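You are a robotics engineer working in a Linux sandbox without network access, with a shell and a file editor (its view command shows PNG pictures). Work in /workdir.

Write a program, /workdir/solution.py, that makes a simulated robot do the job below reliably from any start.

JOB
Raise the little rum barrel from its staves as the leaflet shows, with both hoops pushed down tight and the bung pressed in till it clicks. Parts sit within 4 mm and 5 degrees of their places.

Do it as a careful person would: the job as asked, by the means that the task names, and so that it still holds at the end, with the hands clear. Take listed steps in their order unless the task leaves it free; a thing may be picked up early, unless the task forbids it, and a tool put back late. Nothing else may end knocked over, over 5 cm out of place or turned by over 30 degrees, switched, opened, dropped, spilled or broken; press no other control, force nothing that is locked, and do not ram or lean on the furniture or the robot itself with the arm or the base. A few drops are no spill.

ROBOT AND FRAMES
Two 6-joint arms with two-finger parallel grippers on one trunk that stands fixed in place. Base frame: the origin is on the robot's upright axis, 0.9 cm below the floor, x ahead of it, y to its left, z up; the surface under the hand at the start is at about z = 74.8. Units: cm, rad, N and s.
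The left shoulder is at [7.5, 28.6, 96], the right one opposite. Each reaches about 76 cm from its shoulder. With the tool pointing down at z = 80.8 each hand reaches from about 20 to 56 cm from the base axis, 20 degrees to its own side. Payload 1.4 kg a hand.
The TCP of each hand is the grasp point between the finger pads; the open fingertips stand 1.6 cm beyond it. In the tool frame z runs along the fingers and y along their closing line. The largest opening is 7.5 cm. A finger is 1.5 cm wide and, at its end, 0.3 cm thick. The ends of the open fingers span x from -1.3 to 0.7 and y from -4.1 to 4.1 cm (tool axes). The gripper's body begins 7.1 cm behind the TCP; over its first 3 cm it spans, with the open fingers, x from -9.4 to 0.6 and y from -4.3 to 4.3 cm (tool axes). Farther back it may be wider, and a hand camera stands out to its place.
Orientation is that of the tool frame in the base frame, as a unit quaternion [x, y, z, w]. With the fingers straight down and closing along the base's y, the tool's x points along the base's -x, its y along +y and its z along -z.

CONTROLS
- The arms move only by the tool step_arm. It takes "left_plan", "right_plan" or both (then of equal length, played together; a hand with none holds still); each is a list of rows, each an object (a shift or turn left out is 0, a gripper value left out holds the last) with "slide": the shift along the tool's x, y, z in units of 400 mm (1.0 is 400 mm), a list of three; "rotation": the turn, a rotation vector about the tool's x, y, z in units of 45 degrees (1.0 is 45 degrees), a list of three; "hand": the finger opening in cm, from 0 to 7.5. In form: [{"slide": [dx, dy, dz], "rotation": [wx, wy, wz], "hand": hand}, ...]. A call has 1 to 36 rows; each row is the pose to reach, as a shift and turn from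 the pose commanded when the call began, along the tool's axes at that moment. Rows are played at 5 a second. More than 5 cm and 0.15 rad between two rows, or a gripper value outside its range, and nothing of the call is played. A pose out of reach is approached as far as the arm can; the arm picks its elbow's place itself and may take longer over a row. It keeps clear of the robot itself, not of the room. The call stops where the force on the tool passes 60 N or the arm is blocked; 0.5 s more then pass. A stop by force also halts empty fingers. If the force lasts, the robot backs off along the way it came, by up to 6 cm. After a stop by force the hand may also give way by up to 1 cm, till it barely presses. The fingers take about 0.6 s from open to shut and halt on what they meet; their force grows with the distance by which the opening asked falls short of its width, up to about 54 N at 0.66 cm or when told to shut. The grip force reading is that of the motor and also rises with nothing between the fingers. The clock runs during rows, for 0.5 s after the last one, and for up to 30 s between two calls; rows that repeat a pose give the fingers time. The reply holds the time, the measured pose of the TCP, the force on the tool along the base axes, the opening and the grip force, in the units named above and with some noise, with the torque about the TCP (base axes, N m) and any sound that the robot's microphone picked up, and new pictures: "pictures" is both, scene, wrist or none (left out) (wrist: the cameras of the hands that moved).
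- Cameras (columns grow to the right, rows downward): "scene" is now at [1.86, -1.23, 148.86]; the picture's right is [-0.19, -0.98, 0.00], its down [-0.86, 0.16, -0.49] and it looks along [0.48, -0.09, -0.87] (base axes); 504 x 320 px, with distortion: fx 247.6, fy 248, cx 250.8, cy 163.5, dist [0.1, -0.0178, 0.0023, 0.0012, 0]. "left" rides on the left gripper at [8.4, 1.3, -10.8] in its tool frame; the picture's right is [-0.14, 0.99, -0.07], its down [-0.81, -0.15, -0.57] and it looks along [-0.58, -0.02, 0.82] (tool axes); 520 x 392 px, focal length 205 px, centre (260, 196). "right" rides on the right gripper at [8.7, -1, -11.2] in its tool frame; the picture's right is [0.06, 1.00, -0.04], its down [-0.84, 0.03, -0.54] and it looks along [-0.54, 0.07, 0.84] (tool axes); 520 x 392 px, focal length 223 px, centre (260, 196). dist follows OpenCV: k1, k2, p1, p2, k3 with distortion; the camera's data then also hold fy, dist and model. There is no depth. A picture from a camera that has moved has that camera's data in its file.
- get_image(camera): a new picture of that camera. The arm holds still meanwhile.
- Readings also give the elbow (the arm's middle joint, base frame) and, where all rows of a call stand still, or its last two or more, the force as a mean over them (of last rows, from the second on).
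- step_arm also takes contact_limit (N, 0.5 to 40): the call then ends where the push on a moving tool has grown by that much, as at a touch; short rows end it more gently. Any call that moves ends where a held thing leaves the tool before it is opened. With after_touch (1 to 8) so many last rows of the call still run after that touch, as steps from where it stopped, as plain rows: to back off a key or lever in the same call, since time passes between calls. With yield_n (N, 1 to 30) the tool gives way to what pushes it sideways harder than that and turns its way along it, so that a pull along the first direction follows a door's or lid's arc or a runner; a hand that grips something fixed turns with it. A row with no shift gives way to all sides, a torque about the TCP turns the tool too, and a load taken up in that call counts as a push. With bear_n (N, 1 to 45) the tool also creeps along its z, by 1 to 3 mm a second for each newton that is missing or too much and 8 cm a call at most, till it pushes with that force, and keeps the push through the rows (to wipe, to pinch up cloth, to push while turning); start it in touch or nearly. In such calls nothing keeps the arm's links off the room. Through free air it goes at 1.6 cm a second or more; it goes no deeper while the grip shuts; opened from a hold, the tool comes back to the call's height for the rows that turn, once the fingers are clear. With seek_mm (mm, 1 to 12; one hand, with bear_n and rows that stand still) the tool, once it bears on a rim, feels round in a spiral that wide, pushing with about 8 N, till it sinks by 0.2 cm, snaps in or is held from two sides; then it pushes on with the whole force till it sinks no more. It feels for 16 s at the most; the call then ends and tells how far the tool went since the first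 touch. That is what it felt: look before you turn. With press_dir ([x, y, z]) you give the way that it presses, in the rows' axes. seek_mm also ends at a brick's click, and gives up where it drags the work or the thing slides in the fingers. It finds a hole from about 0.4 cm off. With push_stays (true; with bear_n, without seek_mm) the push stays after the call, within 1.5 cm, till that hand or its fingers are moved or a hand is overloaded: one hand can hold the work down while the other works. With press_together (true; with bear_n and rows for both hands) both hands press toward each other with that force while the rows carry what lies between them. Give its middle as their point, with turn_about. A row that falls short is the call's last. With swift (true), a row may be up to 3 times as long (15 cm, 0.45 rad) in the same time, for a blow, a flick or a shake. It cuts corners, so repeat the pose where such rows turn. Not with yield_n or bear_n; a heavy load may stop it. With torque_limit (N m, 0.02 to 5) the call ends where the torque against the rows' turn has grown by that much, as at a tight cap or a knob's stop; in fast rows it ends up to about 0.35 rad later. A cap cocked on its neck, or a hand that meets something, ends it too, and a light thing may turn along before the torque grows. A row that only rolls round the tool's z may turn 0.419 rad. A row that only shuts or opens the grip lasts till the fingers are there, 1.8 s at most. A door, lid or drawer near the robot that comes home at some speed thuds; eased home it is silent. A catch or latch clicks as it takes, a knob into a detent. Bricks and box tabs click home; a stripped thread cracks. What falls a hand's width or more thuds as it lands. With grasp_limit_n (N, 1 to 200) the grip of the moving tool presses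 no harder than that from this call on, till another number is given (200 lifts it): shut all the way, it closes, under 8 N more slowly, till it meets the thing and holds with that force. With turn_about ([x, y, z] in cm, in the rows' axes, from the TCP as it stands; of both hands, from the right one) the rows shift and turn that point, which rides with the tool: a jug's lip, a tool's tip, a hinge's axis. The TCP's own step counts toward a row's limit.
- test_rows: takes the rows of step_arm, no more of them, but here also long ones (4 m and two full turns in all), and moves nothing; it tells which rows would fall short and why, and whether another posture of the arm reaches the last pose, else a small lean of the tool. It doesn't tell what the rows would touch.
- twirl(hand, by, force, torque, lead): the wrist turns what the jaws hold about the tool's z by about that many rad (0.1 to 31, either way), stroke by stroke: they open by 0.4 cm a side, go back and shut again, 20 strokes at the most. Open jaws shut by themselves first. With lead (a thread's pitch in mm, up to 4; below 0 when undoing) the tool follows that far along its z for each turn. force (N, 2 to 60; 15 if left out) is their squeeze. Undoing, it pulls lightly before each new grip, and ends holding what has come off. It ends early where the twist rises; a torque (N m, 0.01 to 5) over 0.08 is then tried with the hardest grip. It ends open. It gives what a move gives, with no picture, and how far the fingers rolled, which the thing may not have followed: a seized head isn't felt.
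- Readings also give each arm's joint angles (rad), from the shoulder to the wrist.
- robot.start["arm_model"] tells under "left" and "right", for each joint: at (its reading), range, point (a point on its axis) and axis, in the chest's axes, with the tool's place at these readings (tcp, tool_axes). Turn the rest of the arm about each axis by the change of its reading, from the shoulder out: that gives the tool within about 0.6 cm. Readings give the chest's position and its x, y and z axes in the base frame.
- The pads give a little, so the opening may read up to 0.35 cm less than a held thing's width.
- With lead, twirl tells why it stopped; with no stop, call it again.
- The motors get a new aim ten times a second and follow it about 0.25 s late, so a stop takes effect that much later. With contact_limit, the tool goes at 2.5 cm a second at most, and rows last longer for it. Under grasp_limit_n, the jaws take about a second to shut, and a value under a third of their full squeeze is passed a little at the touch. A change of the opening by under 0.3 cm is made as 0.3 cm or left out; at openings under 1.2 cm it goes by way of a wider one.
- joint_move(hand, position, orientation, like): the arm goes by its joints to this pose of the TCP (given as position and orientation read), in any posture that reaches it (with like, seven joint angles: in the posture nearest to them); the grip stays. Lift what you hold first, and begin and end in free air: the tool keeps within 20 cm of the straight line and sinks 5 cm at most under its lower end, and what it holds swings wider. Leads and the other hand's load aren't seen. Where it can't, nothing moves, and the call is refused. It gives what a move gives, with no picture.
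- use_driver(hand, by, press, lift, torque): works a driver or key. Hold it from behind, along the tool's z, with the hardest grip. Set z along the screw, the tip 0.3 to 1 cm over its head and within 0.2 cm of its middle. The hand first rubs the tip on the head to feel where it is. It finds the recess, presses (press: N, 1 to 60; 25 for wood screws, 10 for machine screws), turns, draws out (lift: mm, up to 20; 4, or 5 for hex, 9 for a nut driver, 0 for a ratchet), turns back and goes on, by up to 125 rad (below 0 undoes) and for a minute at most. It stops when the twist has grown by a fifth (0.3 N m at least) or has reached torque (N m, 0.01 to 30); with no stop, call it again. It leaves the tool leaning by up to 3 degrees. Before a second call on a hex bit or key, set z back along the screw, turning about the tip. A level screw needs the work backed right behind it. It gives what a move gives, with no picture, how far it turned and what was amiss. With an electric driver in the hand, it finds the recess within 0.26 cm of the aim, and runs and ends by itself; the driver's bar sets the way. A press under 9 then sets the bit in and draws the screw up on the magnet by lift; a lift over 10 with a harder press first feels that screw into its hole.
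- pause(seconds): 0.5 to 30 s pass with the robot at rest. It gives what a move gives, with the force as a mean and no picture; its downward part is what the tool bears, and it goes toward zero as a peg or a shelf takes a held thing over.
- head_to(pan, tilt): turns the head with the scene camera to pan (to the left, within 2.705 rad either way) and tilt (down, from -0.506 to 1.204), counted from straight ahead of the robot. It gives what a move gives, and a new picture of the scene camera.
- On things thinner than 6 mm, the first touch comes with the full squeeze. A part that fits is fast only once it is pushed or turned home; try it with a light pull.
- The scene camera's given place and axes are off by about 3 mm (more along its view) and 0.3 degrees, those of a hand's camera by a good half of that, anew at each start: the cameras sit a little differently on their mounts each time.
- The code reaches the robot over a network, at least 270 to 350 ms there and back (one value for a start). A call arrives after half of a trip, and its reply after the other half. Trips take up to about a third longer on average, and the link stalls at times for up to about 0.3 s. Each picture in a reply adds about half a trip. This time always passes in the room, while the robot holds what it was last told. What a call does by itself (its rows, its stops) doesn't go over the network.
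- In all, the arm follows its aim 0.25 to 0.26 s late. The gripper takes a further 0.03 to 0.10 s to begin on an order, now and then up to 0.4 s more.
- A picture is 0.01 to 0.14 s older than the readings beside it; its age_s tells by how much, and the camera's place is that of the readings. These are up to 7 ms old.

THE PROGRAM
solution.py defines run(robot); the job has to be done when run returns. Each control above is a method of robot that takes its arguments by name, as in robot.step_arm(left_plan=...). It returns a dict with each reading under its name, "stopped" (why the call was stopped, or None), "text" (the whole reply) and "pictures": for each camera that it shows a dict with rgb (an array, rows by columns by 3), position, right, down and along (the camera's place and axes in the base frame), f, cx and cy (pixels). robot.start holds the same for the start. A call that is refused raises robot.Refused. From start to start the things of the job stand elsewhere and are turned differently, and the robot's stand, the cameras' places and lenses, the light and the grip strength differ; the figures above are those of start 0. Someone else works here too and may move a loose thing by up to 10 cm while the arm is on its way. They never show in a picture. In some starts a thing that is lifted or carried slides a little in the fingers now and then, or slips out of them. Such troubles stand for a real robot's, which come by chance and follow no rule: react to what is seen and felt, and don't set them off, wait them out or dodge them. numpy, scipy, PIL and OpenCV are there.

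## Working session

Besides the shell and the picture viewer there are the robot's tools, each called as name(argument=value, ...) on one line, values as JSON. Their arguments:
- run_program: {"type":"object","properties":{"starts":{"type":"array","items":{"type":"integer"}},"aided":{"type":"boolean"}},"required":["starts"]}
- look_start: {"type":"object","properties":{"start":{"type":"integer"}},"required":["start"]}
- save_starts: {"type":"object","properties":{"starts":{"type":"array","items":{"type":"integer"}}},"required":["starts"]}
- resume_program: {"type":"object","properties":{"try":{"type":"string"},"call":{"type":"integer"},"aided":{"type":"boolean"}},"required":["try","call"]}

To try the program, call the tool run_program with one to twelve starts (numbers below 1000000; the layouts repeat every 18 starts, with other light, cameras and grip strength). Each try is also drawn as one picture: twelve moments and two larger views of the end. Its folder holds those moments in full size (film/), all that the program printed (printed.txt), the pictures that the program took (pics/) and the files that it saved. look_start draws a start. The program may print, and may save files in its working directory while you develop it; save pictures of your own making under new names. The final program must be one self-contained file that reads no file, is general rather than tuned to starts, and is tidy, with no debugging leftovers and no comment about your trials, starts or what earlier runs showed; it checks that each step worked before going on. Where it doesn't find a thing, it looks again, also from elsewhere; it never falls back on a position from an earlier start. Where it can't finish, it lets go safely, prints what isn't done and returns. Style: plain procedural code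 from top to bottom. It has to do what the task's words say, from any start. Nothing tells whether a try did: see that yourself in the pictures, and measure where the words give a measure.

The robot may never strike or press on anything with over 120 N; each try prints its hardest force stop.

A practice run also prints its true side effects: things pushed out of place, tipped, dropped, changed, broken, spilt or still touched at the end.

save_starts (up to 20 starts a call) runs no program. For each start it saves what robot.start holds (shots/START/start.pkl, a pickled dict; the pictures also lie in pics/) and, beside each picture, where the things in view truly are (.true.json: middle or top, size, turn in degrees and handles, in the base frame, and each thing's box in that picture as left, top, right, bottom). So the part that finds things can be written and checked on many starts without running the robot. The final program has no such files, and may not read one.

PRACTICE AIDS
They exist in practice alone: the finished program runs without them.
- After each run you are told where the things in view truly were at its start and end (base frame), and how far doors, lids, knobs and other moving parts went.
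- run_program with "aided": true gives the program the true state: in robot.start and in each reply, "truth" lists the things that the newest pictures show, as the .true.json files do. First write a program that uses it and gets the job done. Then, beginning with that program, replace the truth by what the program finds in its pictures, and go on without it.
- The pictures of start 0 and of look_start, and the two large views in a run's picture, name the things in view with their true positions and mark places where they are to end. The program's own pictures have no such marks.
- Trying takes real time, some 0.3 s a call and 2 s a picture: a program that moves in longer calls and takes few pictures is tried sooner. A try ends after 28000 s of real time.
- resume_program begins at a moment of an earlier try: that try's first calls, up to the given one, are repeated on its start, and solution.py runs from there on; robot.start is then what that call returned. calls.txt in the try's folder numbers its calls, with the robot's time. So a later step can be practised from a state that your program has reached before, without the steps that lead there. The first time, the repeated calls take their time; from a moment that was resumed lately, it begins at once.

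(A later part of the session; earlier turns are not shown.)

```bash
cd /workdir && cat dev/hooks.py dev/r1.py dev/s.sh build.sh dev/ed.py
```

```text
# ---- development hooks
import pickle, time, sys, traceback, glob
DEV = dict(n=0, t0=time.time(), log=None, truth=[], clock=0)
np.set_printoptions(precision=2, suppress=True, linewidth=200)
def say(*a):
    if DEV['log'] is None: DEV['log'] = open('log.txt', 'w', buffering=1) if DEV.get('live') else sys.stdout
    print(DEV['n'], *[('%.2f' % x if isinstance(x, (float, np.floating)) else np.array(x) if isinstance(x, list) and x and isinstance(x[0], (float, np.floating)) else x) for x in a], file=DEV['log'])
class Counting:
    def __init__(self, robot): self._r = robot
    def __getattr__(self, k):
        v = getattr(self._r, k)
        if k in ('start', 'Refused'): return v
        def call(**kw):
            DEV['n'] += 1
            r = v(**kw)
            DEV['clock'] = r.get('clock', DEV['clock'])
            if r.get('pictures') and r.get('truth'): DEV['truth'] = r['truth']
            return r
        return call
def dev_reply(w, hand, reply):
    arm = w['arms'][hand]
    extra = [l for l in reply['text'].split('\n') if l.strip() and not l.startswith(('left_', 'right_', 'left joints', 'right joints', 'chest', 'head', 'clock'))]
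    extra = [l for l in extra if 'played' not in l or reply['stopped']]
    err = 1000 * (arm['read'] - arm['aim']) if 'aim' in arm else np.zeros(6)
    if DEV.get('live'):
        with open('moves.pkl', 'ab') as f: pickle.dump(dict(n=DEV['n'], hand=hand, cmd=DEV.get('cmd'), aim=arm.get('aim'), read=arm['read'], F=reply[hand + '_wrist_force'], M=reply[hand + '_ft_torque'], held=arm['held'] and arm['held']['kind'], grip=arm.get('grip'), stopped=reply['stopped']), f)
    say('     .', hand[0], tool(w, hand)[:3, 3], 'op', arm['opening'], 'F', np.round(reply[hand + '_wrist_force']).astype(int), 'e', np.round(err).astype(int), *extra)
def dev_overlay(w, view, sc=2):
    things = [t for t in known(w) if t['kind'] != 'leaflet' and in_sight(view, t, 60)]
    im = cv2.resize(view['rgb'][..., ::-1], None, fx=sc, fy=sc, interpolation=cv2.INTER_CUBIC); F = faces_in_view(w, view, things)
    for t in things:
        m = edge_matches(w, view, F, t, 2)
        if m:
            ok = (m['quality'] * (abs(m['offset']) < 1)).max(1) > .15
            for p, o in zip(m['spots'], ok): cv2.circle(im, tuple(np.round(((p + .5) * sc - .5) * 4).astype(int)), 4, (0, 255, 0) if o else (255, 0, 255), -1, cv2.LINE_8, 2)
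    return im
def dev_look(w, views):
    if DEV.get('live'):
        os.makedirs('looks', exist_ok=True)
        pickle.dump(dict(size=w['size'], table=w['table'], inside=w['inside'].astype(np.float16), things=w['things'], arms=w['arms'], truth=DEV['truth'], doubt=w['doubt'].astype(np.float32),
                         views=[{k: v[k] for k in ('hand', 'f', 'centre', 'T', 'read', 'way', 'terms', 'call')} for v in views]), open('looks/%d.pkl' % DEV['n'], 'wb'))
    eye = views[0]['T'][:3, 3]
    near = sorted([t for t in known(w) if t.get('shown', 0) > 20], key=lambda t: norm(t['T'][:3, 3] - eye) - 99 * bool(holder(w, t)) - 10 * (t['kind'] == 'foot'))[:5]
    say('    look', ''.join(v['hand'][0] for v in views), ' '.join('%s%s %d/%d' % ('*' * bool(holder(w, t)), t['kind'][:4], 100 * t['support'], t['shown']) for t in near))
def snap(w, tag):
    say('SNAP', tag, 'real %d s, clock %d, cpu %d, size %.3f' % (time.time() - DEV['t0'], DEV['clock'], time.process_time(), w['size']))
    if DEV.get('live'): pickle.dump({k: v for k, v in w.items() if k not in ('robot', 'grips')}, open('snap%d.pkl' % DEV['n'], 'wb'))
def dev_world(robot, resume=None):
    DEV['live'] = True
    robot = Counting(robot)
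    if resume:
        w = pickle.load(open(glob.glob('/workdir/runs/%s*/snap%d.pkl' % resume)[0], 'rb')); w['robot'] = robot; DEV['n'] = resume[1]
    else: w = new_world(robot)
    w['dbg'] = []; w['grips'] = {}
    for a in w['arms'].values(): a.setdefault('push', np.zeros(3))
    return w
TOP = GROOVE_HEIGHT + 2 * STAVE_END
def rel(w, kind):
    T = inverse(the(w, 'foot')['T']) @ the(w, kind)['T']
    say('REL', kind, T[:3, 3], 'z/size %.2f' % (T[2, 3] / w['size']), 'tilt', np.degrees(T[:2, 2]), 'sup %.2f' % the(w, kind)['support'])
def leans(w):
    F = the(w, 'foot')['T']
    say('LEANS', np.array([np.degrees(difference(inverse(F @ stave_seat(w, t['seat'])) @ t['T'], pose())[:2]) for t in sorted([t for t in w['things'] if t['kind'] in STAVES and t['seat'] is not None], key=lambda t: t['seat'])]).T.round(1).tolist())
RESUME = None
MOST_TROUBLES = 4
def run(robot):
    w = dev_world(robot, RESUME)
    try:
        if not RESUME: get_bearings(w)
        build(w)
        say('LEFT', [s[0] for s in steps_left(w)])
        if not steps_left(w):
            for hand in HANDS: attempt(w, withdraw, hand)
        snap(w, 'end')
    except Exception:
        say(traceback.format_exc())
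# s.sh run [pattern]: short story of a run
for d in /workdir/runs/$1*; do echo "== $d"; grep -E "${2:-seated|take|pass|TROU|stock|shove|set down|Error|inspect [0-9][0-9]}" $d/log.txt | cut -c1-${3:-150}; done
#!/bin/sh
# build.sh [final] [extra dev file]
cd /workdir
if [ "$1" = final ]; then cat src/*.py | grep -v '# DEV' > solution.py
else cat src/*.py dev/hooks.py $1 > solution.py; fi
python3 -m py_compile solution.py
import glob,re
def sub(old,new,count=1):
    hits=[f for f in glob.glob('/workdir/src/*.py') if old in open(f).read()]
    assert len(hits)==1 and (count==0 or open(hits[0]).read().count(old)==count),(old[:60],hits,[open(h).read().count(old) for h in hits])
    s=open(hits[0]).read(); open(hits[0],'w').write(s.replace(old,new))
def fn(name,new):
    """replace a whole function"""
    for f in glob.glob('/workdir/src/*.py'):
        s=open(f).read(); m=re.search(r'^def %s\(.*?(?=\n\n\n|\n?\Z)'%name,s,re.S|re.M)
        if m:
            s=s[:m.start()]+new.strip('\n')+s[m.end():]
            open(f,'w').write(s if new.strip() else s.replace('\n\n\n\n\n\n','\n\n\n').rstrip('\n')+'\n'); return
    assert 0,name
```

```bash
cd /workdir && cat src/5_fitting.py; sed -n '/^def new_world/,/^def new_view/p' src/3_calibration.py | head -120
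```

```text
# ---------------------------------------------------------------- fitting shapes to the edges in pictures

def turned_faces(view, shape, T, size):
    """A body's faces that are turned to the camera: their outlines in the picture, planes and paints."""
    T = inverse(view["T"]) @ T
    quads, normal = apply(T, size * shape["quads"].reshape(-1, 3)).reshape(-1, 4, 3), shape["normal"] @ T[:3, :3].T
    reach = dot(normal, quads[:, 0] + quads[:, 2]) / 2
    front = (reach < 0) & (quads[..., 2].min(1) > 1)
    return pixels(view, quads[front]), normal[front] / reach[front, None], shape["paint"][front]


def faces_in_view(w, view, things, more=None):
    faces = [turned_faces(view, SHAPES[thing["kind"]], thing["T"], w["size"]) for thing in things]
    return [np.concatenate(column) for column in zip(more or view["other hand"], *faces)]


def first_hits(view, faces, spots):
    """Depth and paint of the nearest face behind each spot of the picture."""
    depth, seen = np.full(len(spots), np.inf), np.full(len(spots), TABLE)
    low, high = faces[0].min(1).astype(np.float32), faces[0].max(1).astype(np.float32)
    near = np.flatnonzero(((low < spots.max(0, initial=0)) & (high > spots.min(0, initial=9999))).all(1))
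    u, v = spots.astype(np.float32).T[..., None]
    spot, face = np.nonzero((u > low[near, 0]) & (u < high[near, 0]) & (v > low[near, 1]) & (v < high[near, 1]))
    outline, plane, paint = (column[near[face]] for column in faces)
    x, y = (outline - spots[spot, None]).T
    inside = np.flatnonzero((x * np.roll(y, -1, 0) <= y * np.roll(x, -1, 0) + 1e-6).all(0))
    distance = 1 / dot(plane[inside], rays(view, spots[spot[inside]]))
    order = np.argsort(-distance)
    depth[spot[inside][order]], seen[spot[inside][order]] = distance[order], paint[inside][order]
    return depth, seen


def edge_matches(w, view, faces, thing, reach):
    """For the points of a thing's edges that the view should show: the picture's edges within reach across them."""
    shape, T = SHAPES[thing["kind"]], inverse(view["T"]) @ thing["T"]
    points = apply(T, w["size"] * shape["edge"])
    facing = dot((shape["normal"] @ T[:3, :3].T)[shape["edge faces"]], points) < 0
    spots = pixels(view, points)
    keep = np.flatnonzero(((facing[0] != facing[1]) | (facing[0] & shape["crease"])) & (points[:, 2] > 2)
                          & (sample(view["clear"], spots) > 0))
    if len(keep) < 4:
        return None
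    along = unit(pixels(view, points[keep] + 0.01 * shape["edge way"][keep] @ T[:3, :3].T) - spots[keep])
    points, spots, across = points[keep], spots[keep], along @ [[0, 1], [-1, 0]]
    depth, paint = (column.reshape(2, -1) for column in first_hits(view, faces, np.r_[spots - 0.3 * across, spots + 0.3 * across]))
    keep = (depth.max(0) > points[:, 2] - 0.25) & (paint < BRASS).all(0)
    if keep.sum() < 4:
        return None
    points, spots, along, across, paint = points[keep], spots[keep], along[keep], across[keep], paint[:, keep]
    sight, eye = points @ view["T"][:3, :3].T, view["T"][:3, 3]
    before_room = (paint == TABLE).any(0) & (inside_table(w, eye + sight * (w["table"] - eye[2]) / np.minimum(sight[:, 2:], -0.01)) < 0)
    steps = np.arange(-reach - 1.5, reach + 1.6, 0.5)
    line = spots[:, None] + steps[:, None] * across[:, None]
    colour = sum(sample(view["smooth"], line + side * along[:, None]) for side in (-1.2, 0, 1.2)) / 3
    sharp = norm(colour[:, 2:] - colour[:, :-2])
    tone = tones(colour) * CONTRAST
    jump = tone[:, 4:] - tone[:, :-4]
    palette = PALETTE * CONTRAST
    plain = before_room | (paint[0] == paint[1]) | (paint == STEEL).any(0) & (paint != OAK).all(0)
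    agree = np.where(plain[:, None], 0.6, np.clip(0.4 + dot(unit(jump), unit(palette[paint[1]] - palette[paint[0]])[:, None]), 0, 1))
    before, here, after = sharp[:, :-2], sharp[:, 1:-1], sharp[:, 2:]
    quality = dot(jump, jump) / (dot(jump, jump) + 0.2 ** 2) * agree * (here > before) * (here >= after)
    quality *= sample(view["clear"], line[:, 2:-2])
    offset = steps[2:-2] + 0.25 * (after - before) / np.maximum(2 * here - before - after, abs(after - before) + 1e-6)
    best = np.argsort(-quality, 1)[:, :4]
    pull = np.c_[across, -dot(across, points[:, :2]) / points[:, 2]] * (view["f"] / points[:, 2:]) @ view["T"][:3, :3].T
    lever = apply(view["T"], points) - thing["T"][:3, 3]
    return {"offset": np.take_along_axis(offset, best, 1), "quality": np.take_along_axis(quality, best, 1),
            "by thing": np.c_[np.cross(lever, pull), pull], "by size": dot(lever, pull),
            "by camera": -np.c_[np.cross(sight, pull), pull], "plain": plain,
            "trust": np.full(len(points), 1 / (2 + len(points) / 25)), "spots": spots}


def joined(matches):
    return {name: np.concatenate([match[name] for match in matches]) for name in matches[0]}


def best_change(found, slope, stiffness, drift, reach):
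    """The change that lays the edge points on the picture's edges, its covariance, and how well each point fits."""
    change = np.zeros(len(drift))
    for blur in np.geomspace(reach / 2.5, max(reach / 6, 0.5), 5):
        miss = found["offset"] - (slope @ change)[:, None]
        chance = found["quality"] * np.exp(-0.5 * (miss / blur / 1.3) ** 2)
        share = chance / (chance.sum(1, keepdims=True) + 0.15) * found["trust"][:, None] / blur ** 2
        doubt = np.linalg.inv(slope.T * share.sum(1) @ slope + stiffness)
        change += doubt @ (slope.T @ dot(share, miss) - stiffness @ (drift + change))
    return change, doubt, chance.max(1)


def support(plain, fits):
    """The share of a thing's edges that the pictures show where they should be; faint edges count less."""
    weight = np.where(plain, 0.25, 1.0)
    return dot(weight, np.minimum(fits / 0.4, 1)) / (weight.sum() + 2)


def settle(w, views, thing, others, reaches, spread):
    """Moves a thing to where its edges fit the views best, and gives their support there."""
    first, share = thing["T"], 0.0
    rest = [faces_in_view(w, view, others) for view in views]
    for reach in reaches:
        matches = [edge_matches(w, view, faces_in_view(w, view, [thing], faces), thing, reach)
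                   for view, faces in zip(views, rest)]
        if not any(matches):
            return 0.0
        found = joined([match for match in matches if match])
        change, _, fits = best_change(found, found["by thing"], np.diag(spread ** -2), difference(thing["T"], first), reach)
        thing["T"], share = nudged(thing["T"], change), support(found["plain"], fits)
    return share


def holder(w, thing):
    return next((hand for hand in HANDS if w["arms"][hand]["held"] is thing), None)


def thing_slopes(w, thing, count):
    """How a thing's pose changes with the world's terms; those of a held thing are its pose in the hand."""
    slopes, hand = np.zeros((6, count)), holder(w, thing)
    slopes[:, thing["terms"]] = np.eye(6)
    if hand:
        arm = w["arms"][hand]
        slopes[:, thing["terms"]] = np.kron(np.eye(2), tool(w, hand)[:3, :3])
        slopes[:, ARM_TERMS[hand]] = jacobian(hand, joints(w, hand), thing["T"][:3, 3]) @ error_terms(w, hand, arm["read"], arm["way"])
    return slopes


def fit_world(w, views, reaches, play, distance):
    """Corrects the arms' errors, the parts' size and the poses of all things within this distance of the cameras.

    Each thing is left with the number of its edge points in view and with their support."""
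    own = len(w["doubt"])
    count = own + 6 * len(views)
    stiffness = np.diag(np.r_[np.zeros(own), np.tile(play, len(views)) ** -2])
    stiffness[:own, :own] = np.linalg.inv(w["doubt"])
    drift = np.zeros(count)
    for reach in reaches:
        matches, slopes, moves = [], [], np.zeros((len(views), 6, count))
        for number, view in enumerate(views):
            moves[number][:, ARM_TERMS[view["hand"]]], moves[number][:, own + 6 * number + np.arange(6)] = camera_slopes(w, view)
            near = [thing for thing in known(w) if thing["kind"] != "leaflet" and in_sight(view, thing, distance)]
            faces = faces_in_view(w, view, near)
            for thing in near:
                match = edge_matches(w, view, faces, thing, reach)
                if match:
                    matches.append(match | {"owner": np.full(len(match["trust"]), thing["terms"][0])})
                    slopes.append(match["by camera"] @ moves[number] + match["by thing"] @ thing_slopes(w, thing, count))
                    slopes[-1][:, SIZE_TERM] = match["by size"]
        for thing in w["things"]:
            thing["shown"], thing["support"] = 0, 0.0
        if not matches:
            return
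        found = joined(matches)
        change, doubt, fits = best_change(found, np.concatenate(slopes), stiffness, drift, reach)
        drift += change
        w["doubt"] = (doubt + doubt.T)[:own, :own] / 2
        w["size"] *= 1 + change[SIZE_TERM]
        for view, move in zip(views, moves):
            view["T"] = nudged(view["T"], move @ change)
        for hand, arm in w["arms"].items():
            arm["errors"] += change[ARM_TERMS[hand]]
            if arm["held"]:
                arm["grip"] = nudged(arm["grip"], change[arm["held"]["terms"]])
        for thing in known(w):
            its = found["owner"] == thing["terms"][0]
            thing["T"] = nudged(thing["T"], change[thing["terms"]])
            thing["shown"], thing["support"] = its.sum(), support(found["plain"][its], fits[its])
        carry_along(w)


def in_sight(view, thing, distance):
    middle, radius = apply(inverse(view["T"]), thing["T"][:3, 3]), SHAPES[thing["kind"]]["radius"]
    return norm(middle) < distance and (abs(middle[:2]) < middle[2] * view["centre"] / view["f"] + 1.5 * radius).all()
def new_world(robot):
    """All that the program believes about the arms and the things, with one covariance over all of it."""
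    things = [{"kind": kind, "T": None, "terms": SIZE_TERM + 1 + 6 * number + np.arange(6), "seat": None, "sought": 0, "ends": 0, "tap": np.zeros(2)}
              for number, kind in enumerate(KINDS)]
    w = {"robot": robot, "things": things, "size": 1.0, "arms": {}, "grips": {}, "site chosen": False, "dice": np.random.default_rng(0),
         "doubt": np.diag(np.r_[ERROR_SPREAD, ERROR_SPREAD, 0.008, np.ones(6 * len(things))] ** 2)}
    for hand in HANDS:
        T = read_pose(robot.start, hand)
        w["arms"][hand] = {"command": T, "adrift": True, "read": joints_for(hand, T), "way": np.zeros(6), "held": None,
                           "mount": inverse(T) @ read_camera(robot.start["pictures"][hand]),
                           "errors": USUAL_ERRORS.copy(), "push": np.zeros(3)}
    note_readings(w, robot.start)
    return w


def forget(w, terms, spread, kept=0.0):
    w["doubt"][terms] *= kept
    w["doubt"][:, terms] *= kept
    w["doubt"][terms, terms] += np.square(spread)


def note_readings(w, reply):
    for hand, arm in w["arms"].items():
        if hand + "_opening" in reply:
            q, arm["opening"] = joints_for(hand, read_pose(reply, hand)), max(reply[hand + "_opening"], 0.0)
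        elif hand in reply["pictures"]:
            q = joints_for(hand, read_camera(reply["pictures"][hand]) @ inverse(arm["mount"]))
        else:
            continue
        kept = np.exp(-norm(q - arm["read"]) / 0.5 - min(norm(q - arm["read"]) / 0.1, 0.15))
        forget(w, ARM_TERMS[hand][PLAY_TERMS], PLAY * np.sqrt(1.02 - kept ** 2), kept)
        arm["errors"][PLAY_TERMS] *= kept
        arm["way"] = np.clip(arm["way"] + (q - arm["read"]) / 0.003, -1, 1)
        arm["read"] = q
    carry_along(w)


def carry_along(w):
    for hand, arm in w["arms"].items():
        if arm["held"]:
            arm["held"]["T"] = tool(w, hand) @ arm["grip"]


def root_shift(w, hand):
    errors = w["arms"][hand]["errors"]
    return errors[-9:-6] + HAND_LENGTH * errors[3] * EX


def error_terms(w, hand, q, way):
    """The matrix that gives the joints' errors in this posture from the terms of the error model."""
    T, points, axes = arm_frames(hand, q)
    weights = [(1, 15.0, (points[1] + points[2]) / 2), (2, 10.0, (points[2] + points[3]) / 2),
               (3, 4.5, (points[3] + points[4]) / 2 - 2 * SIDE[hand] * axes[4]),
               (4, 4.0, points[4] + 2 * T[:3, 2]), (5, 6.0, apply(T, [-3.5, 0, -9]))]
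    torque = sum((np.arange(6) <= link) * dot(np.cross(centre - points, -weight * EZ), axes)
                 for link, weight, centre in weights) / 100
    rigid = np.linalg.inv(np.r_[axes.T, np.cross(axes, points[0] - points).T])
    rigid[:, 3:] /= max(1, abs(rigid[:, 3:] @ root_shift(w, hand)).max() / MOST_MADE_UP)
    return np.hstack([np.eye(6) + HAND_LENGTH * rigid * (np.arange(6) == 3), np.diag(q - [0.4, 0.4, 1.4, 1.0, 1.57, 0]),
                      np.diag(torque / [1, 6, 4, 1.5, 1.5, 1]), np.diag(np.tanh(torque / 0.05)), np.diag(way), np.eye(6),
                      rigid, np.zeros((6, 6))])


def joint_errors(w, hand, q, way=None):
    """What has to be added to the joint readings q."""
    arm = w["arms"][hand]
    return error_terms(w, hand, q, arm["way"] if way is None else way) @ arm["errors"]


def joints(w, hand):
    return w["arms"][hand]["read"] + joint_errors(w, hand, w["arms"][hand]["read"])


def tool(w, hand):
    return tool_pose(hand, joints(w, hand))


def mount(w, hand):
    return nudged(w["arms"][hand]["mount"], w["arms"][hand]["errors"][-6:])


def camera_slopes(w, view):
    """How a view's camera pose changes with the arm's error terms, and with its joints."""
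    hand = view["hand"]
    T = view["T"] @ inverse(mount(w, hand))
    by_joints = jacobian(hand, joints_for(hand, T), view["T"][:3, 3])
    by_errors = by_joints @ view["terms"]
    by_errors[:, -6:] = np.kron(np.eye(2), T[:3, :3])
    return by_errors, by_joints


def plan_view(view, image, height, cell):
    """The image as it would look from straight above if all that it shows lay at this height."""
    camera = np.array([[view["f"], 0, view["centre"][0]], [0, view["f"], view["centre"][1]], [0, 0, 1]])
    to_table = np.array([[0, cell, AREA[0, 0]], [cell, 0, AREA[0, 1]], [0, 0, height], [0, 0, 1]])
    warp = camera @ inverse(view["T"])[:3] @ to_table
    rows, columns = ((AREA[1] - AREA[0]) / cell).astype(int)
    plan = cv2.warpPerspective(image, warp, (columns, rows), flags=cv2.INTER_LINEAR | cv2.WARP_INVERSE_MAP)
    plan[warp[2, 0] * np.arange(columns) + warp[2, 1] * np.arange(rows)[:, None] + warp[2, 2] < 1] = 0
    return plan


def landmarks(view):
    """Distinct spots on and near the table: their rays, rough places and descriptions."""
    cell = 0.15
    light = tones(view["smooth"])[..., 0]
    light = plan_view(view, light, ROUGH_TABLE, cell)
    seen = plan_view(view, view["open"], ROUGH_TABLE, cell)
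    detail = seen * (light - cv2.blur(light * seen, (25, 25)) / (cv2.blur(seen * np.float32(1), (25, 25)) + 1e-3))
    detail /= np.sqrt(cv2.blur(detail ** 2, (25, 25)) + 0.03 ** 2)
    detail = np.clip(128 + 45 * detail, 0, 255).astype(np.uint8)
    sift = cv2.SIFT_create(contrastThreshold=0.03, enable_precise_upscale=True)
    keys = {key.pt: key for key in sift.detect(detail, cv2.erode(seen, np.ones((13, 13))))}.values()
    keys = [cv2.KeyPoint(*key.pt, max(key.size, 3.5), 0) for key in sorted(keys, key=lambda key: -key.response)[:900]]
    keys, marks = sift.compute(detail, keys)
    places = np.array([[AREA[0, 0] + cell * key.pt[1], AREA[0, 1] + cell * key.pt[0], ROUGH_TABLE] for key in keys])
    ahead = apply(inverse(view["T"]), places)
    return ahead / ahead[:, 2:], places, np.sqrt(marks / marks.sum(1, keepdims=True))
```

```bash
cd /workdir && tail -22 runs/037_start18*/log.txt | cut -c1-170; tail -12 runs/037_start21*/log.txt | cut -c1-170
```

```text
  File "solution.py", line 2390, in run
    build(w)
    ~~~~~^^^
  File "solution.py", line 2304, in build
    if attempt(w, recover, kind, troubles) and (steps_left(w)[0][0] != name or attempt(w, *how)):
       ~~~~~~~^^^^^^^^^^^^^^^^^^^^^^^^^^^^
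  File "solution.py", line 2288, in attempt
    step(w, *details)
    ~~~~^^^^^^^^^^^^^
  File "solution.py", line 2271, in recover
    look_around(w)
    ~~~~~~~~~~~^^^
  File "solution.py", line 1921, in look_around
    take_stock(w, views)
    ~~~~~~~~~~^^^^^^^^^^
  File "solution.py", line 1078, in take_stock
    find_tap(w, views)
    ~~~~~~~~^^^^^^^^^^
  File "solution.py", line 1043, in find_tap
    points = np.concatenate([apply(T, w["size"] * TAP_POINTS) for _, T in ways])
ValueError: need at least one array to concatenate

    look_around(w)
    ~~~~~~~~~~~^^^
  File "solution.py", line 1921, in look_around
    take_stock(w, views)
    ~~~~~~~~~~^^^^^^^^^^
  File "solution.py", line 1078, in take_stock
    find_tap(w, views)
    ~~~~~~~~^^^^^^^^^^
  File "solution.py", line 1043, in find_tap
    points = np.concatenate([apply(T, w["size"] * TAP_POINTS) for _, T in ways])
ValueError: need at least one array to concatenate
```

```bash
cd /workdir && awk '$1>=455 && $1<=490' runs/037_start22*/log.txt | cut -c1-150
```

```text
455      . r [49.53  8.52 92.76] op 1.39 F [-2 -3 -2] e [-15  23 -29   5   5   1] stops so far: 1, the hardest at 60 N
457     look lr *oak  82/115 foot 75/229 stav 89/58 oak  81/103 tap  89/115
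457   steer right miss 1.10 [ 1.04 -0.1  -0.25] [-0.13  0.04 -1.14]
458      . r [49.46  8.68 92.9 ] op 1.39 F [6 5 1] e [-14  22 -32   7  -2   0] stops so far: 1, the hardest at 60 N
460     look lr *oak  84/112 foot 77/230 stav 90/59 oak  74/100 tap  89/116
460   steer right miss 0.98 [ 0.94  0.09 -0.15] [ 0.25 -0.04 -0.87]
461      . r [49.53  8.69 92.39] op 1.39 F [7 5 5] e [-16   8 -41  14   7   3] stops so far: 1, the hardest at 60 N
463     look lr *oak  85/121 foot 77/227 stav 95/50 oak  77/108 tap  89/116
463   steer right miss 1.70 [1.32 0.29 0.95] [ 0.66 -0.83 -1.13]
464      . r [49.5   8.82 92.39] op 1.39 F [4 2 3] e [-15  12 -48  16   5  -1] stops so far: 1, the hardest at 60 N
466     look lr *oak  88/123 foot 75/226 stav 93/49 oak  79/108 tap  89/117
466   steer right miss 1.71 [1.33 0.4  0.94] [ 0.77 -0.81 -1.1 ]
467      . r [49.57  8.79 92.44] op 1.39 F [5 4 4] e [-13   8 -39   6  11   1] stops so far: 1, the hardest at 60 N
469     look lr *oak  89/127 foot 76/227 stav 95/48 oak  78/108 tap  88/117
469   steer right miss 1.77 [1.37 0.46 0.95] [ 0.9  -0.99 -1.07]
470      . r [49.54  8.81 92.43] op 1.39 F [5 4 3] e [-13  10 -45  12  10   0] stops so far: 1, the hardest at 60 N
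472     look lr *oak  87/125 foot 74/227 stav 95/46 oak  78/108 tap  86/118
472   steer right miss 1.77 [1.36 0.48 0.94] [ 0.97 -1.   -1.08]
473      . r [49.49  8.78 92.42] op 1.39 F [5 3 5] e [-17 -10 -38   6   6   0] stops so far: 1, the hardest at 60 N
475     look lr *oak  91/125 foot 76/228 stav 95/35 oak  77/108 tap  88/116
475   steer right miss 2.66 [1.54 0.67 1.96] [ 2.09 -1.   -1.31]
476      . r [49.48  8.89 92.37] op 1.39 F [-1 -1  4] e [-17  -6 -45  12   5   2] stops so far: 1, the hardest at 60 N
478     look lr *oak  92/124 foot 76/228 stav 94/39 oak  78/108 tap  89/116
478   steer right miss 2.66 [1.54 0.7  1.96] [ 2.06 -1.16 -1.31]
479      . r [49.57  9.03 92.34] op 1.39 F [2 1 9] e [-19 -15 -57  17  11   2] stops so far: 1, the hardest at 60 N
481     look lr *oak  88/125 foot 73/237 stav 96/35 oak  80/107 tap  89/101
481   steer right miss 3.62 [1.82 0.94 2.87] [ 2.55 -1.24 -1.58]
482      . r [49.54  9.1  92.34] op 1.39 F [-4 -3  7] e [-20 -22 -45   8   3  -2] stops so far: 1, the hardest at 60 N
484     look lr *oak  90/123 foot 76/238 stav 96/31 oak  79/107 tap  86/100
484   steer right miss 3.63 [1.84 0.98 2.87] [ 2.51 -1.46 -1.26]
485      . r [49.31  8.91 90.32] op 2.19 F [1 0 1] e [-19   3 -23  -7   5  -1] stops so far: 1, the hardest at 60 N
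486      . r [48.7   6.87 92.67] op 2.19 F [4 4 0] e [-13  21 -22   1   0  -2] stops so far: 1, the hardest at 60 N
488     look lr foot 78/270 oak  12/135 stav 82/37 oak  80/130 tap  86/128
488 seated 3 [ 1.83 -0.13 -2.22  1.88  0.68  2.83] 0.12
488 TROUBLE the oak stave is not where it was thought to be 3 ['attempt', 'raise_stave', 'confirm']
488 SNAP step stave 4 real 850 s, clock 875, cpu 82, size 0.941
489      . l [ 32.79  42.86 106.48] op 6.37 F [3 0 2] e [ 4  2 -7  5  3  1] stops so far: 1, the hardest at 60 N
490      . r [49.41  6.45 97.52] op 2.19 F [-7 -5 -4] e [-14  15 -22   6   1  -2] stops so far: 1, the hardest at 60 N
```

```bash
cd /workdir && awk '$1>=78 && $1<=118' runs/037_start22*/log.txt | cut -c1-200
```

```text
78     look r oak  92/83 bung 89/51 oak  91/65 oak  95/61
79      . r [ 32.86 -42.73 106.41] op 5.86 F [-1  2 -4] e [ 7 -1  1 -3  4  8]
79 band view 0 -1.59 left
80      . l [52.45  8.67 81.04] op 0.00 F [-3  0 -1] e [  1  -3   2 -11   4   3]
81     look l foot 75/279 stav 91/85 oak  90/89 oak  86/34
81 band view 1 -1.40 left
82      . l [54.01 17.87 81.15] op 0.00 F [-10   1   1] e [ -3 -12  25 -10  -2  -5]
83     look l foot 79/314 head 83/74 stav 91/50
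83 band view 2 -1.38 left
84      . l [41.17 19.69 82.54] op 0.00 F [4 1 0] e [ 1  3 -3  5 -2 -3]
85     look l stav 82/40 foot 84/277 head 88/80 stav 89/63
85 band view 3 -1.82 left
86      . l [40.09 18.93 81.  ] op 0.00 F [ 2  0 -1] e [ 1 -3  6 -3 -3 -3]
87     look l foot 84/290 stav 95/90 stav 81/50 oak  68/43
87 band view 4 -1.99 right
88      . l [ 32.67  42.87 106.56] op 0.00 F [-2 -2 -4] e [ 0 -5 -1  2 -1 -3]
89      . r [48.32  4.23 95.13] op 0.00 F [2 0 1] e [-213 -331 -149  414 -113 -270]
90      . r [38.43  9.49 82.79] op 0.00 F [2 0 0] e [ 2 -6  8  1  1  0]
91     look r foot 80/265 stav 80/21 stav 90/44 oak  90/40
91 rivets [ 0.03  1.72  0.57  0.   20.    0.    0.    0.  ]
91 rivets off by [2.02]
91 SNAP step stave 1 real 233 s, clock 202, cpu 46, size 0.940
92      . r [ 48.84 -38.68 106.44] op 0.00 F [-1  1 -3] e [ 239   86  150 -726  138  507]
93      . r [ 32.89 -42.7  106.22] op 0.00 F [-3  0 -4] e [ 1  8 -5  3 -2  9]
93 placing [0.65 2.54]
93 take tap stave [26.34 27.57 75.75] left costs [13.2  inf] grip [ 0.77 -0.18 -3.03] [-0.98  0.2   0.  ] 6.54
94      . l [24.78 30.18 81.48] op 6.54 F [-3  2  0] e [ 2  0  3 -5  2  3]
95     look l tap  90/83 oak  93/78 stav 61/45
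96      . l [24.55 30.12 78.42] op 6.54 F [0 0 3] e [-1  5  0  3  0  1]
97     look l tap  87/83 oak  92/57 stav 61/30
97   steer left miss 0.18 [ 0.11 -0.12  0.08] [ 0.26  0.33 -0.09]
98      . l [24.37 30.06 76.84] op 6.53 F [-1  2  9] e [  3 -11  -3  26   5   6]
99     look l tap  78/71 oak  63/40
99   steer left miss 0.47 [ 0.19 -0.19 -0.39] [-0.06  0.65  0.03]
100      . l [24.38 30.1  76.85] op 6.51 F [-6  1 11] e [  3 -15   0  22   8   5]
101     look l tap  77/71 oak  66/41
101   steer left miss 0.46 [ 0.19 -0.18 -0.38] [0.04 0.63 0.11]
102      . l [24.77 30.13 77.08] op 3.52 F [ 0 -1 11] e [  1 -20 -13  32  12   1]
103      . l [24.76 30.15 77.13] op 6.53 F [0 0 1] e [  1 -23 -12  33  13   2]
104      . l [24.94 30.35 82.19] op 6.53 F [ 0 -2 -2] e [-4 -5  2  0 -1 -5]
104 TROUBLE the left hand missed its grip on the tap stave 7 ['attempt', 'raise_stave', 'bring', 'fetch', 'pick_up', 'take', 'close_on']
104 SNAP step stave 1 real 255 s, clock 235, cpu 47, size 0.940
105      . l [ 32.78  42.85 106.34] op 6.53 F [ 0  0 -3] e [5 2 0 0 7 4]
105 placing [0.65 2.54]
105 take tap stave [26.34 27.56 75.72] left costs [13.1  inf] grip [ 0.77 -0.18 -3.03] [-0.98  0.2   0.  ] 6.54
106      . l [24.71 30.34 81.44] op 6.53 F [2 0 1] e [-3  1  1  1  1 -6]
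107     look l tap  89/83 oak  32/80 stav 56/50
108      . l [24.47 29.96 78.49] op 6.53 F [1 0 0] e [2 1 1 6 3 5]
109     look l tap  89/83 oak  40/60 stav 60/30
109   steer left miss 0.20 [ 0.17 -0.1   0.01] [ 0.76  0.44 -0.02]
110      . l [24.49 29.9  76.82] op 6.50 F [-2  2 11] e [  4 -11  -5  22   8   7]
111     look l tap  84/71 oak  42/44 stav 72/21
111   steer left miss 0.39 [ 0.14 -0.1  -0.35] [ 0.13  0.54 -0.05]
112      . l [24.46 29.89 76.81] op 6.50 F [-1 -1 10] e [ 0 -9 -7 25  3  4]
113     look l tap  83/71 oak  49/44 stav 73/22
113   steer left miss 0.37 [ 0.13 -0.11 -0.33] [ 0.29  0.43 -0.03]
114      . l [24.97 30.   77.09] op 3.58 F [ 0  0 13] e [ -3 -23 -11  23   9  -7]
115      . l [24.64 30.11 76.78] op 5.89 F [-2  1  1] e [-1 -7 -5 16 14 -5] stops so far: 1, the hardest at 60 N stopped in row 1 (left hand): the force on the tool passed its limit at 60 N (the readi
115 TROUBLE the left arm was stopped: stopped in row 1 (left hand): the force on the tool passed its limit at 60 N (the readings are from after the stop); the commanded pose is now the measured one 9 
115 SNAP step stave 1 real 269 s, clock 256, cpu 48, size 0.941
116      . l [25.22 30.19 82.28] op 5.89 F [ 0 -1 -1] e [  6 -10 -16  12  11   4] stops so far: 1, the hardest at 60 N
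117      . l [ 33.02  42.42 107.1 ] op 5.89 F [-1  0 -4] e [ 25  -1 -28  16  16  16] stops so far: 1, the hardest at 60 N
```

```bash
cd /workdir && awk '$1>=430 && $1<=454' runs/037_start22*/log.txt | sed 's/stops so far.*//' | cut -c1-150; python3 dev/lk.py 037_start22 3 0.5 95l 101l 107l 457l 457r 478l
```

```text
430      . l [ 36.45  38.86 104.98] op 6.37 F [ 2 -1  1] e [124  51  15 -75 -92 -49] 
431      . l [ 32.64  42.8  106.35] op 6.37 F [0 0 0] e [ 3 -2  3  3  1  2] 
432      . r [ 55.67   0.   101.94] op 1.41 F [-5 -5 -1] e [ -80  -49 -125  118  288 -463] 
433      . r [49.97  8.14 94.58] op 1.41 F [0 0 1] e [-14  20 -44  22   3  -3] 
434      . l [57.09 15.8  90.01] op 6.37 F [0 0 1] e [ -1  -9   7 -10   5   5] 
436     look lr *oak  85/132 foot 74/257 stav 88/66 oak  83/104 tap  88/118
436 SNAP over real 788 s, clock 829, cpu 79, size 0.941
437      . r [49.66  8.7  93.13] op 1.41 F [-2 -1  0] e [ -7  18 -22   0   4   5] 
439     look lr *oak  83/112 foot 76/234 stav 87/60 oak  78/100 tap  86/113
439   steer right miss 0.53 [ 0.35  0.3  -0.25] [ 0.23  0.1  -0.67]
440      . r [49.52  8.47 93.  ] op 1.39 F [-5 -2 -3] e [ -6  15 -17  11   1   1] 
442     look lr *oak  87/114 foot 77/234 stav 94/58 oak  81/102 tap  89/118
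442   steer right miss 0.50 [ 0.31 -0.05 -0.37] [-0.28  0.17 -0.37]
443      . r [49.69  8.47 92.99] op 1.39 F [ 0  0 -2] e [ -7  18 -20   7   0   2] 
445     look lr *oak  84/114 foot 75/234 stav 89/58 oak  82/104 tap  90/117
445   steer right miss 0.58 [ 0.41 -0.11 -0.36] [-0.46  0.14 -0.51]
446      . r [49.67  8.47 93.01] op 1.39 F [3 2 0] e [ -6  21 -30  16   2   2] 
448     look lr *oak  85/116 foot 75/233 stav 89/58 oak  82/104 tap  88/118
448   steer right miss 0.57 [ 0.42 -0.08 -0.36] [-0.22  0.16 -0.55]
449      . r [49.66  8.25 92.67] op 1.39 F [8 5 1] e [-16  26 -34  12  15   2] 
451     look lr *oak  87/125 foot 76/234 stav 95/55 oak  77/109 tap  89/116
451   steer right miss 1.45 [ 1.34 -0.23 -0.34] [-0.3  -0.62 -1.61]
452      . r [49.48  8.56 92.8 ] op 1.39 F [ 2  1 -1] e [-14  20 -28   3   4   1] 
454     look lr *oak  84/113 foot 76/229 stav 92/57 oak  80/101 tap  90/116
454   steer right miss 1.05 [ 1.   -0.02 -0.23] [ 0.12  0.11 -0.9 ]Traceback (most recent call last):
  File "/workdir/dev/lk.py", line 13, in <module>
    D=rundir(sys.argv[1]); ims=[]; sc=float(sys.argv[3])
  File "/workdir/dev/lk.py", line 11, in rundir
    a=s.split('_'); return sorted(glob.glob('/workdir/runs/%03d_*%s'%(int(a[0]),'start'+a[1] if len(a)>1 else '')))[0]
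                           ~~~~~~~~~~~~~~~~~~~~~~~~~~~~~~~~~~~~~~~~~~~~~~~~~~~~~~~~~~~~~~~~~~~~~~~~~~~~~~~~~~~~~~~~^^^
IndexError: list index out of range
```

View /workdir/pics/m.png

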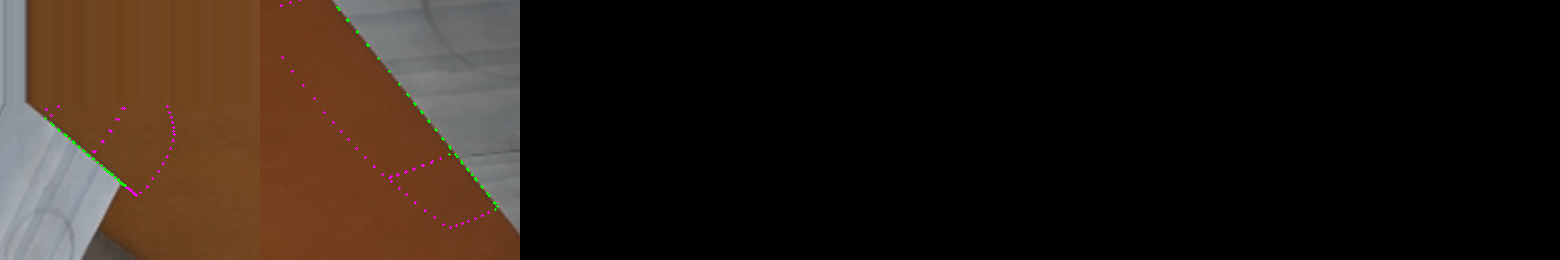

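```bash
cd /workdir && python3 dev/lk.py 37_22 3 1 95l 101l 107l 457l 457r 478l
```

```text
(no output)
```

View /workdir/pics/m.png

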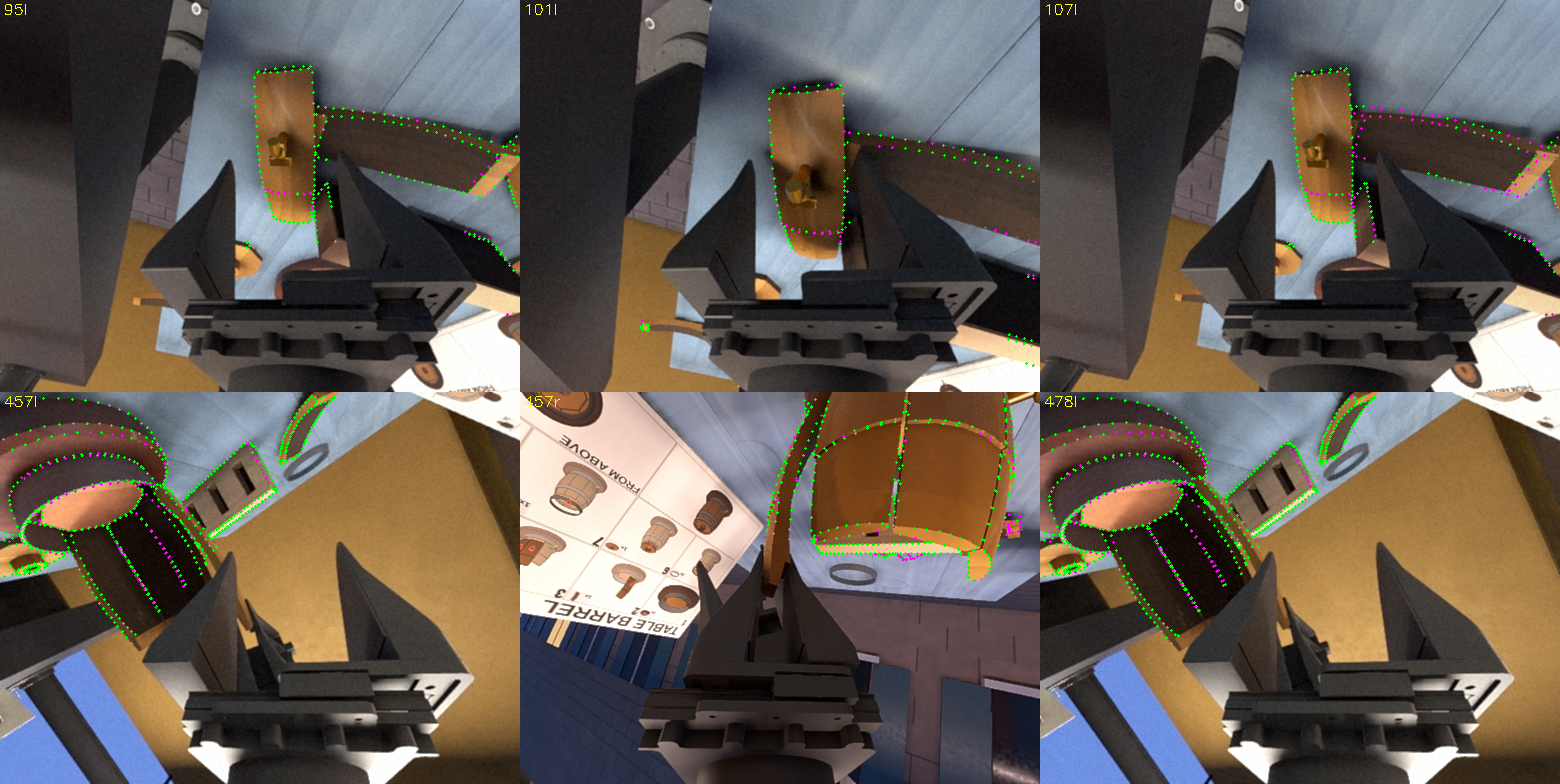

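```bash
cd /workdir && awk '$1>=385 && $1<=433' runs/037_start22*/log.txt | sed 's/stops so far: 1, the hardest at 60 N//' | grep -E " \. r|take|pass" | cut -c1-260; grep -h -o "[a-z ]*\(out of reach\|falls short\|fell short\)[^;]*;[^;]*" runs/037*/log.txt | cut -c1-260 | sed 's/[0-9.]\+/N/g' | sort | uniq -c | sort -rn | head; sed -n '/^def joint_room/,/^$/p;/^def joints_for/,/^$/p' src/*.py; grep -n "^JOINT_\|^MOST_MADE\|^LAG\|^STIFF" src/*.py
```

```text
394      . r [ 32.56 -43.03 106.34] op 6.37 F [ 2 -1  0] e [-2 -9 11 -9  9  9] 
394 take oak stave [57.83 32.5  74.42] left costs [13.2 13.  10.3  inf 11.3 11.4 11.6  inf 10.4  inf] grip [-1.39  0.21 -4.87] [ 0.98 -0.2   0.  ] 6.54
403 pass left [ 0.74  0.61  1.69  0.4   0.78 -0.19] [-0.97 -0.6   6.19] [ 0.17  0.6  -0.78]
407      . r [ 36.07 -18.91  96.35] op 3.78 F [ 2 -1  2] e [ -8  -1   4 -13   5  15] 
410      . r [ 36.29 -17.56  94.64] op 3.78 F [-3  0  0] e [ -7   3   3 -17   1  12] 
413      . r [ 36.23 -17.53  94.65] op 3.78 F [ 2  0 -1] e [ -7   3   3 -15  -1   9] 
416      . r [ 36.55 -15.86  92.14] op 3.78 F [-3  0 -2] e [ -9   8   1 -15   4  16] 
419      . r [ 36.45 -15.79  92.15] op 3.78 F [4 0 0] e [ -7   7   0 -11   2  11] 
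422      . r [ 36.4  -15.78  92.22] op 3.78 F [ 2 -1  0] e [-6  5 -1 -8  4 12] 
425      . r [ 36.38 -15.68  92.3 ] op 1.41 F [4 0 0] e [ -7   5   0 -10  -5  13] 
432      . r [ 55.67   0.   101.94] op 1.41 F [-5 -5 -1] e [ -80  -49 -125  118  288 -463] 
433      . r [49.97  8.14 94.58] op 1.41 F [0 0 1] e [-14  20 -44  22   3  -3] 
      5  left hand out of reach, approached as far as the arm can: row N (row N: the arm can't take that pose from this posture; short by N cm and N rad)
      1  right hand out of reach, approached as far as the arm can: row N (row N: the arm would meet the robot's body; short by N cm and N rad)
      1  left hand out of reach, approached as far as the arm can: row N (row N: joint N at its end (N is at the shoulder); short by N cm and N rad)
def joints_for(hand, T):
    """Joint angles for tool poses. A pose out of reach gets angles outside the joints' ranges."""
    side = SIDE[hand]
    wrist = T[..., :3, 3] - T[..., :3, :3] @ TCP_FROM_WRIST - arm_root(hand)
    out = unit(wrist * [1, 1, 0])
    across = np.cross(EZ, out)
    x, z = T[..., :3, 0], T[..., :3, 2]
    pitch = np.arctan2(dot(z, out), z[..., 2]) % (2 * np.pi)
    far = dot(wrist, out) - 2 - WRIST_LINK * np.sin(pitch)
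    high = wrist[..., 2] - WRIST_LINK * np.cos(pitch)
    stretch = (far ** 2 + high ** 2 - UPPER_ARM ** 2 - FOREARM ** 2) / (2 * UPPER_ARM * FOREARM)
    bend = np.arccos(np.clip(stretch, -1, 1))
    lift = np.arctan2(far, high) - np.arctan2(FOREARM * np.sin(bend), UPPER_ARM + FOREARM * np.cos(bend))
    hinge = np.cos(pitch)[..., None] * out - np.sin(pitch)[..., None] * EZ
    return np.stack([side * np.arctan2(out[..., 1], out[..., 0]), lift, bend + ELBOW_BEND,
                     pitch - lift - bend - ELBOW_BEND, np.arccos(np.clip(side * dot(z, across), -1, 1)),
                     side * np.arctan2(dot(x, np.cross(z, hinge)), dot(x, hinge))], -1)

def joint_room(q):
    """How far the joints are from their stops. The last of the elbow's way counts less, as it adds little reach."""
    elbow = q[..., 2] - JOINT_LOW[2]
    return np.minimum(np.minimum(q - JOINT_LOW, JOINT_HIGH - q).min(-1), elbow * (0.25 + 0.6 * abs(elbow)))

src/1_geometry.py:80:JOINT_LOW = np.array([-1.3, -1.0, 0.45, -1.536, 0.2, -2.059])
src/1_geometry.py:81:JOINT_HIGH = np.array([1.9, 2.059, 2.8, 1.536, 2.94, 2.059])
src/3_calibration.py:5:LAG = np.array([4, 12, 9, 8, 8, 6]) / 1000        # how far friction keeps each joint short of its command
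src/3_calibration.py:6:STIFFNESS = np.array([8000, 8000, 8000, 1000, 1000, 1000])      # of the joints, in N cm per rad
src/3_calibration.py:19:MOST_MADE_UP = 0.155      # as far as that takes no more than this of any joint
src/7_moving.py:7:JOINT_WEIGHT = np.array([1.5, 1.5, 1.2, 0.8, 0.7, 0.5])
```

```bash
cd /workdir && grep -E "out of reach|refused" runs/037*/log.txt | sed 's/op .* e / /; s/approached as far as the arm can//; s/runs.037_//; s/log.txt//' | cut -c1-260; awk '$1>=90 && $1<=395' runs/037_start22*/log.txt | sed 's/stops so far: 1, the hardest at 60 N//' | grep -E " \. r \[ 3[23].* -4[23]" | cut -c1-120
```

```text
start18/:1297      . r [48.83 -3.75 90.9 ]  [  23    1   41 -104  -26    4] right hand out of reach, : row 4 (row 4: the arm would meet the robot's body; short by 0.0 cm and 0.0 rad)
start32/:56      . l [49.7  18.63 99.98]  [ 335   99 -206 -116 -161  -15] left hand out of reach, : row 12 (row 12: joint 4 at its end (1 is at the shoulder); short by 1.0 cm and 0.035 rad)
start32/:93      . l [ 41.23 -16.02  89.47]  [  426   327 -1030   355   -82    20] left hand out of reach, : row 4 (row 4: the arm can't take that pose from this posture; short by 2.2 cm and 0.035 rad)
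start32/:96      . l [ 38.32 -19.04  91.05]  [ 495  270 -962  281  -85   21] left hand out of reach, : row 5 (row 5: the arm can't take that pose from this posture; short by 2.1 cm and 0.035 rad)
start32/:99      . l [ 35.64 -21.63  93.29]  [  554   215 -1014   328   -94    18] left hand out of reach, : row 6 (row 6: the arm can't take that pose from this posture; short by 1.1 cm and 0.017 rad)
start32/:102      . l [ 32.38 -23.87  92.96]  [  619   218 -1003   298   -95    22] left hand out of reach, : row 7 (row 7: the arm can't take that pose from this posture; short by 2.0 cm and 0.035 rad)
start32/:107      . l [ 29.02 -25.74  94.78]  [ 255  180 -461   63    0    5] left hand out of reach, : row 9 (row 9: the arm can't take that pose from this posture; short by 2.0 cm and 0.035 rad)
93      . r [ 32.89 -42.7  106.22] op 0.00 F [-3  0 -4] e [ 1  8 -5  3 -2  9]
146      . r [ 32.74 -42.97 106.08] op 0.00 F [-2  0 -2] e [ -1  -2  14 -13   6  17] 
206      . r [ 32.6  -42.97 106.49] op 3.28 F [ 0  2 -4] e [  1 -10   7  -6  13  15] 
241      . r [ 32.6  -42.91 106.36] op 3.28 F [ 1  1 -1] e [-4 -7  8 -5  1 10] 
274      . r [ 32.66 -43.   106.49] op 6.66 F [ 2 -1  0] e [-2 -7  6 -6  6 12] 
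315      . r [ 32.54 -42.94 106.2 ] op 6.66 F [1 0 1] e [-3 -8 16 -9  5 13] 
349      . r [ 32.55 -43.04 106.42] op 6.37 F [1 0 0] e [ -5 -13  12  -8   7  12] 
394      . r [ 32.56 -43.03 106.34] op 6.37 F [ 2 -1  0] e [-2 -9 11 -9  9  9] 
```

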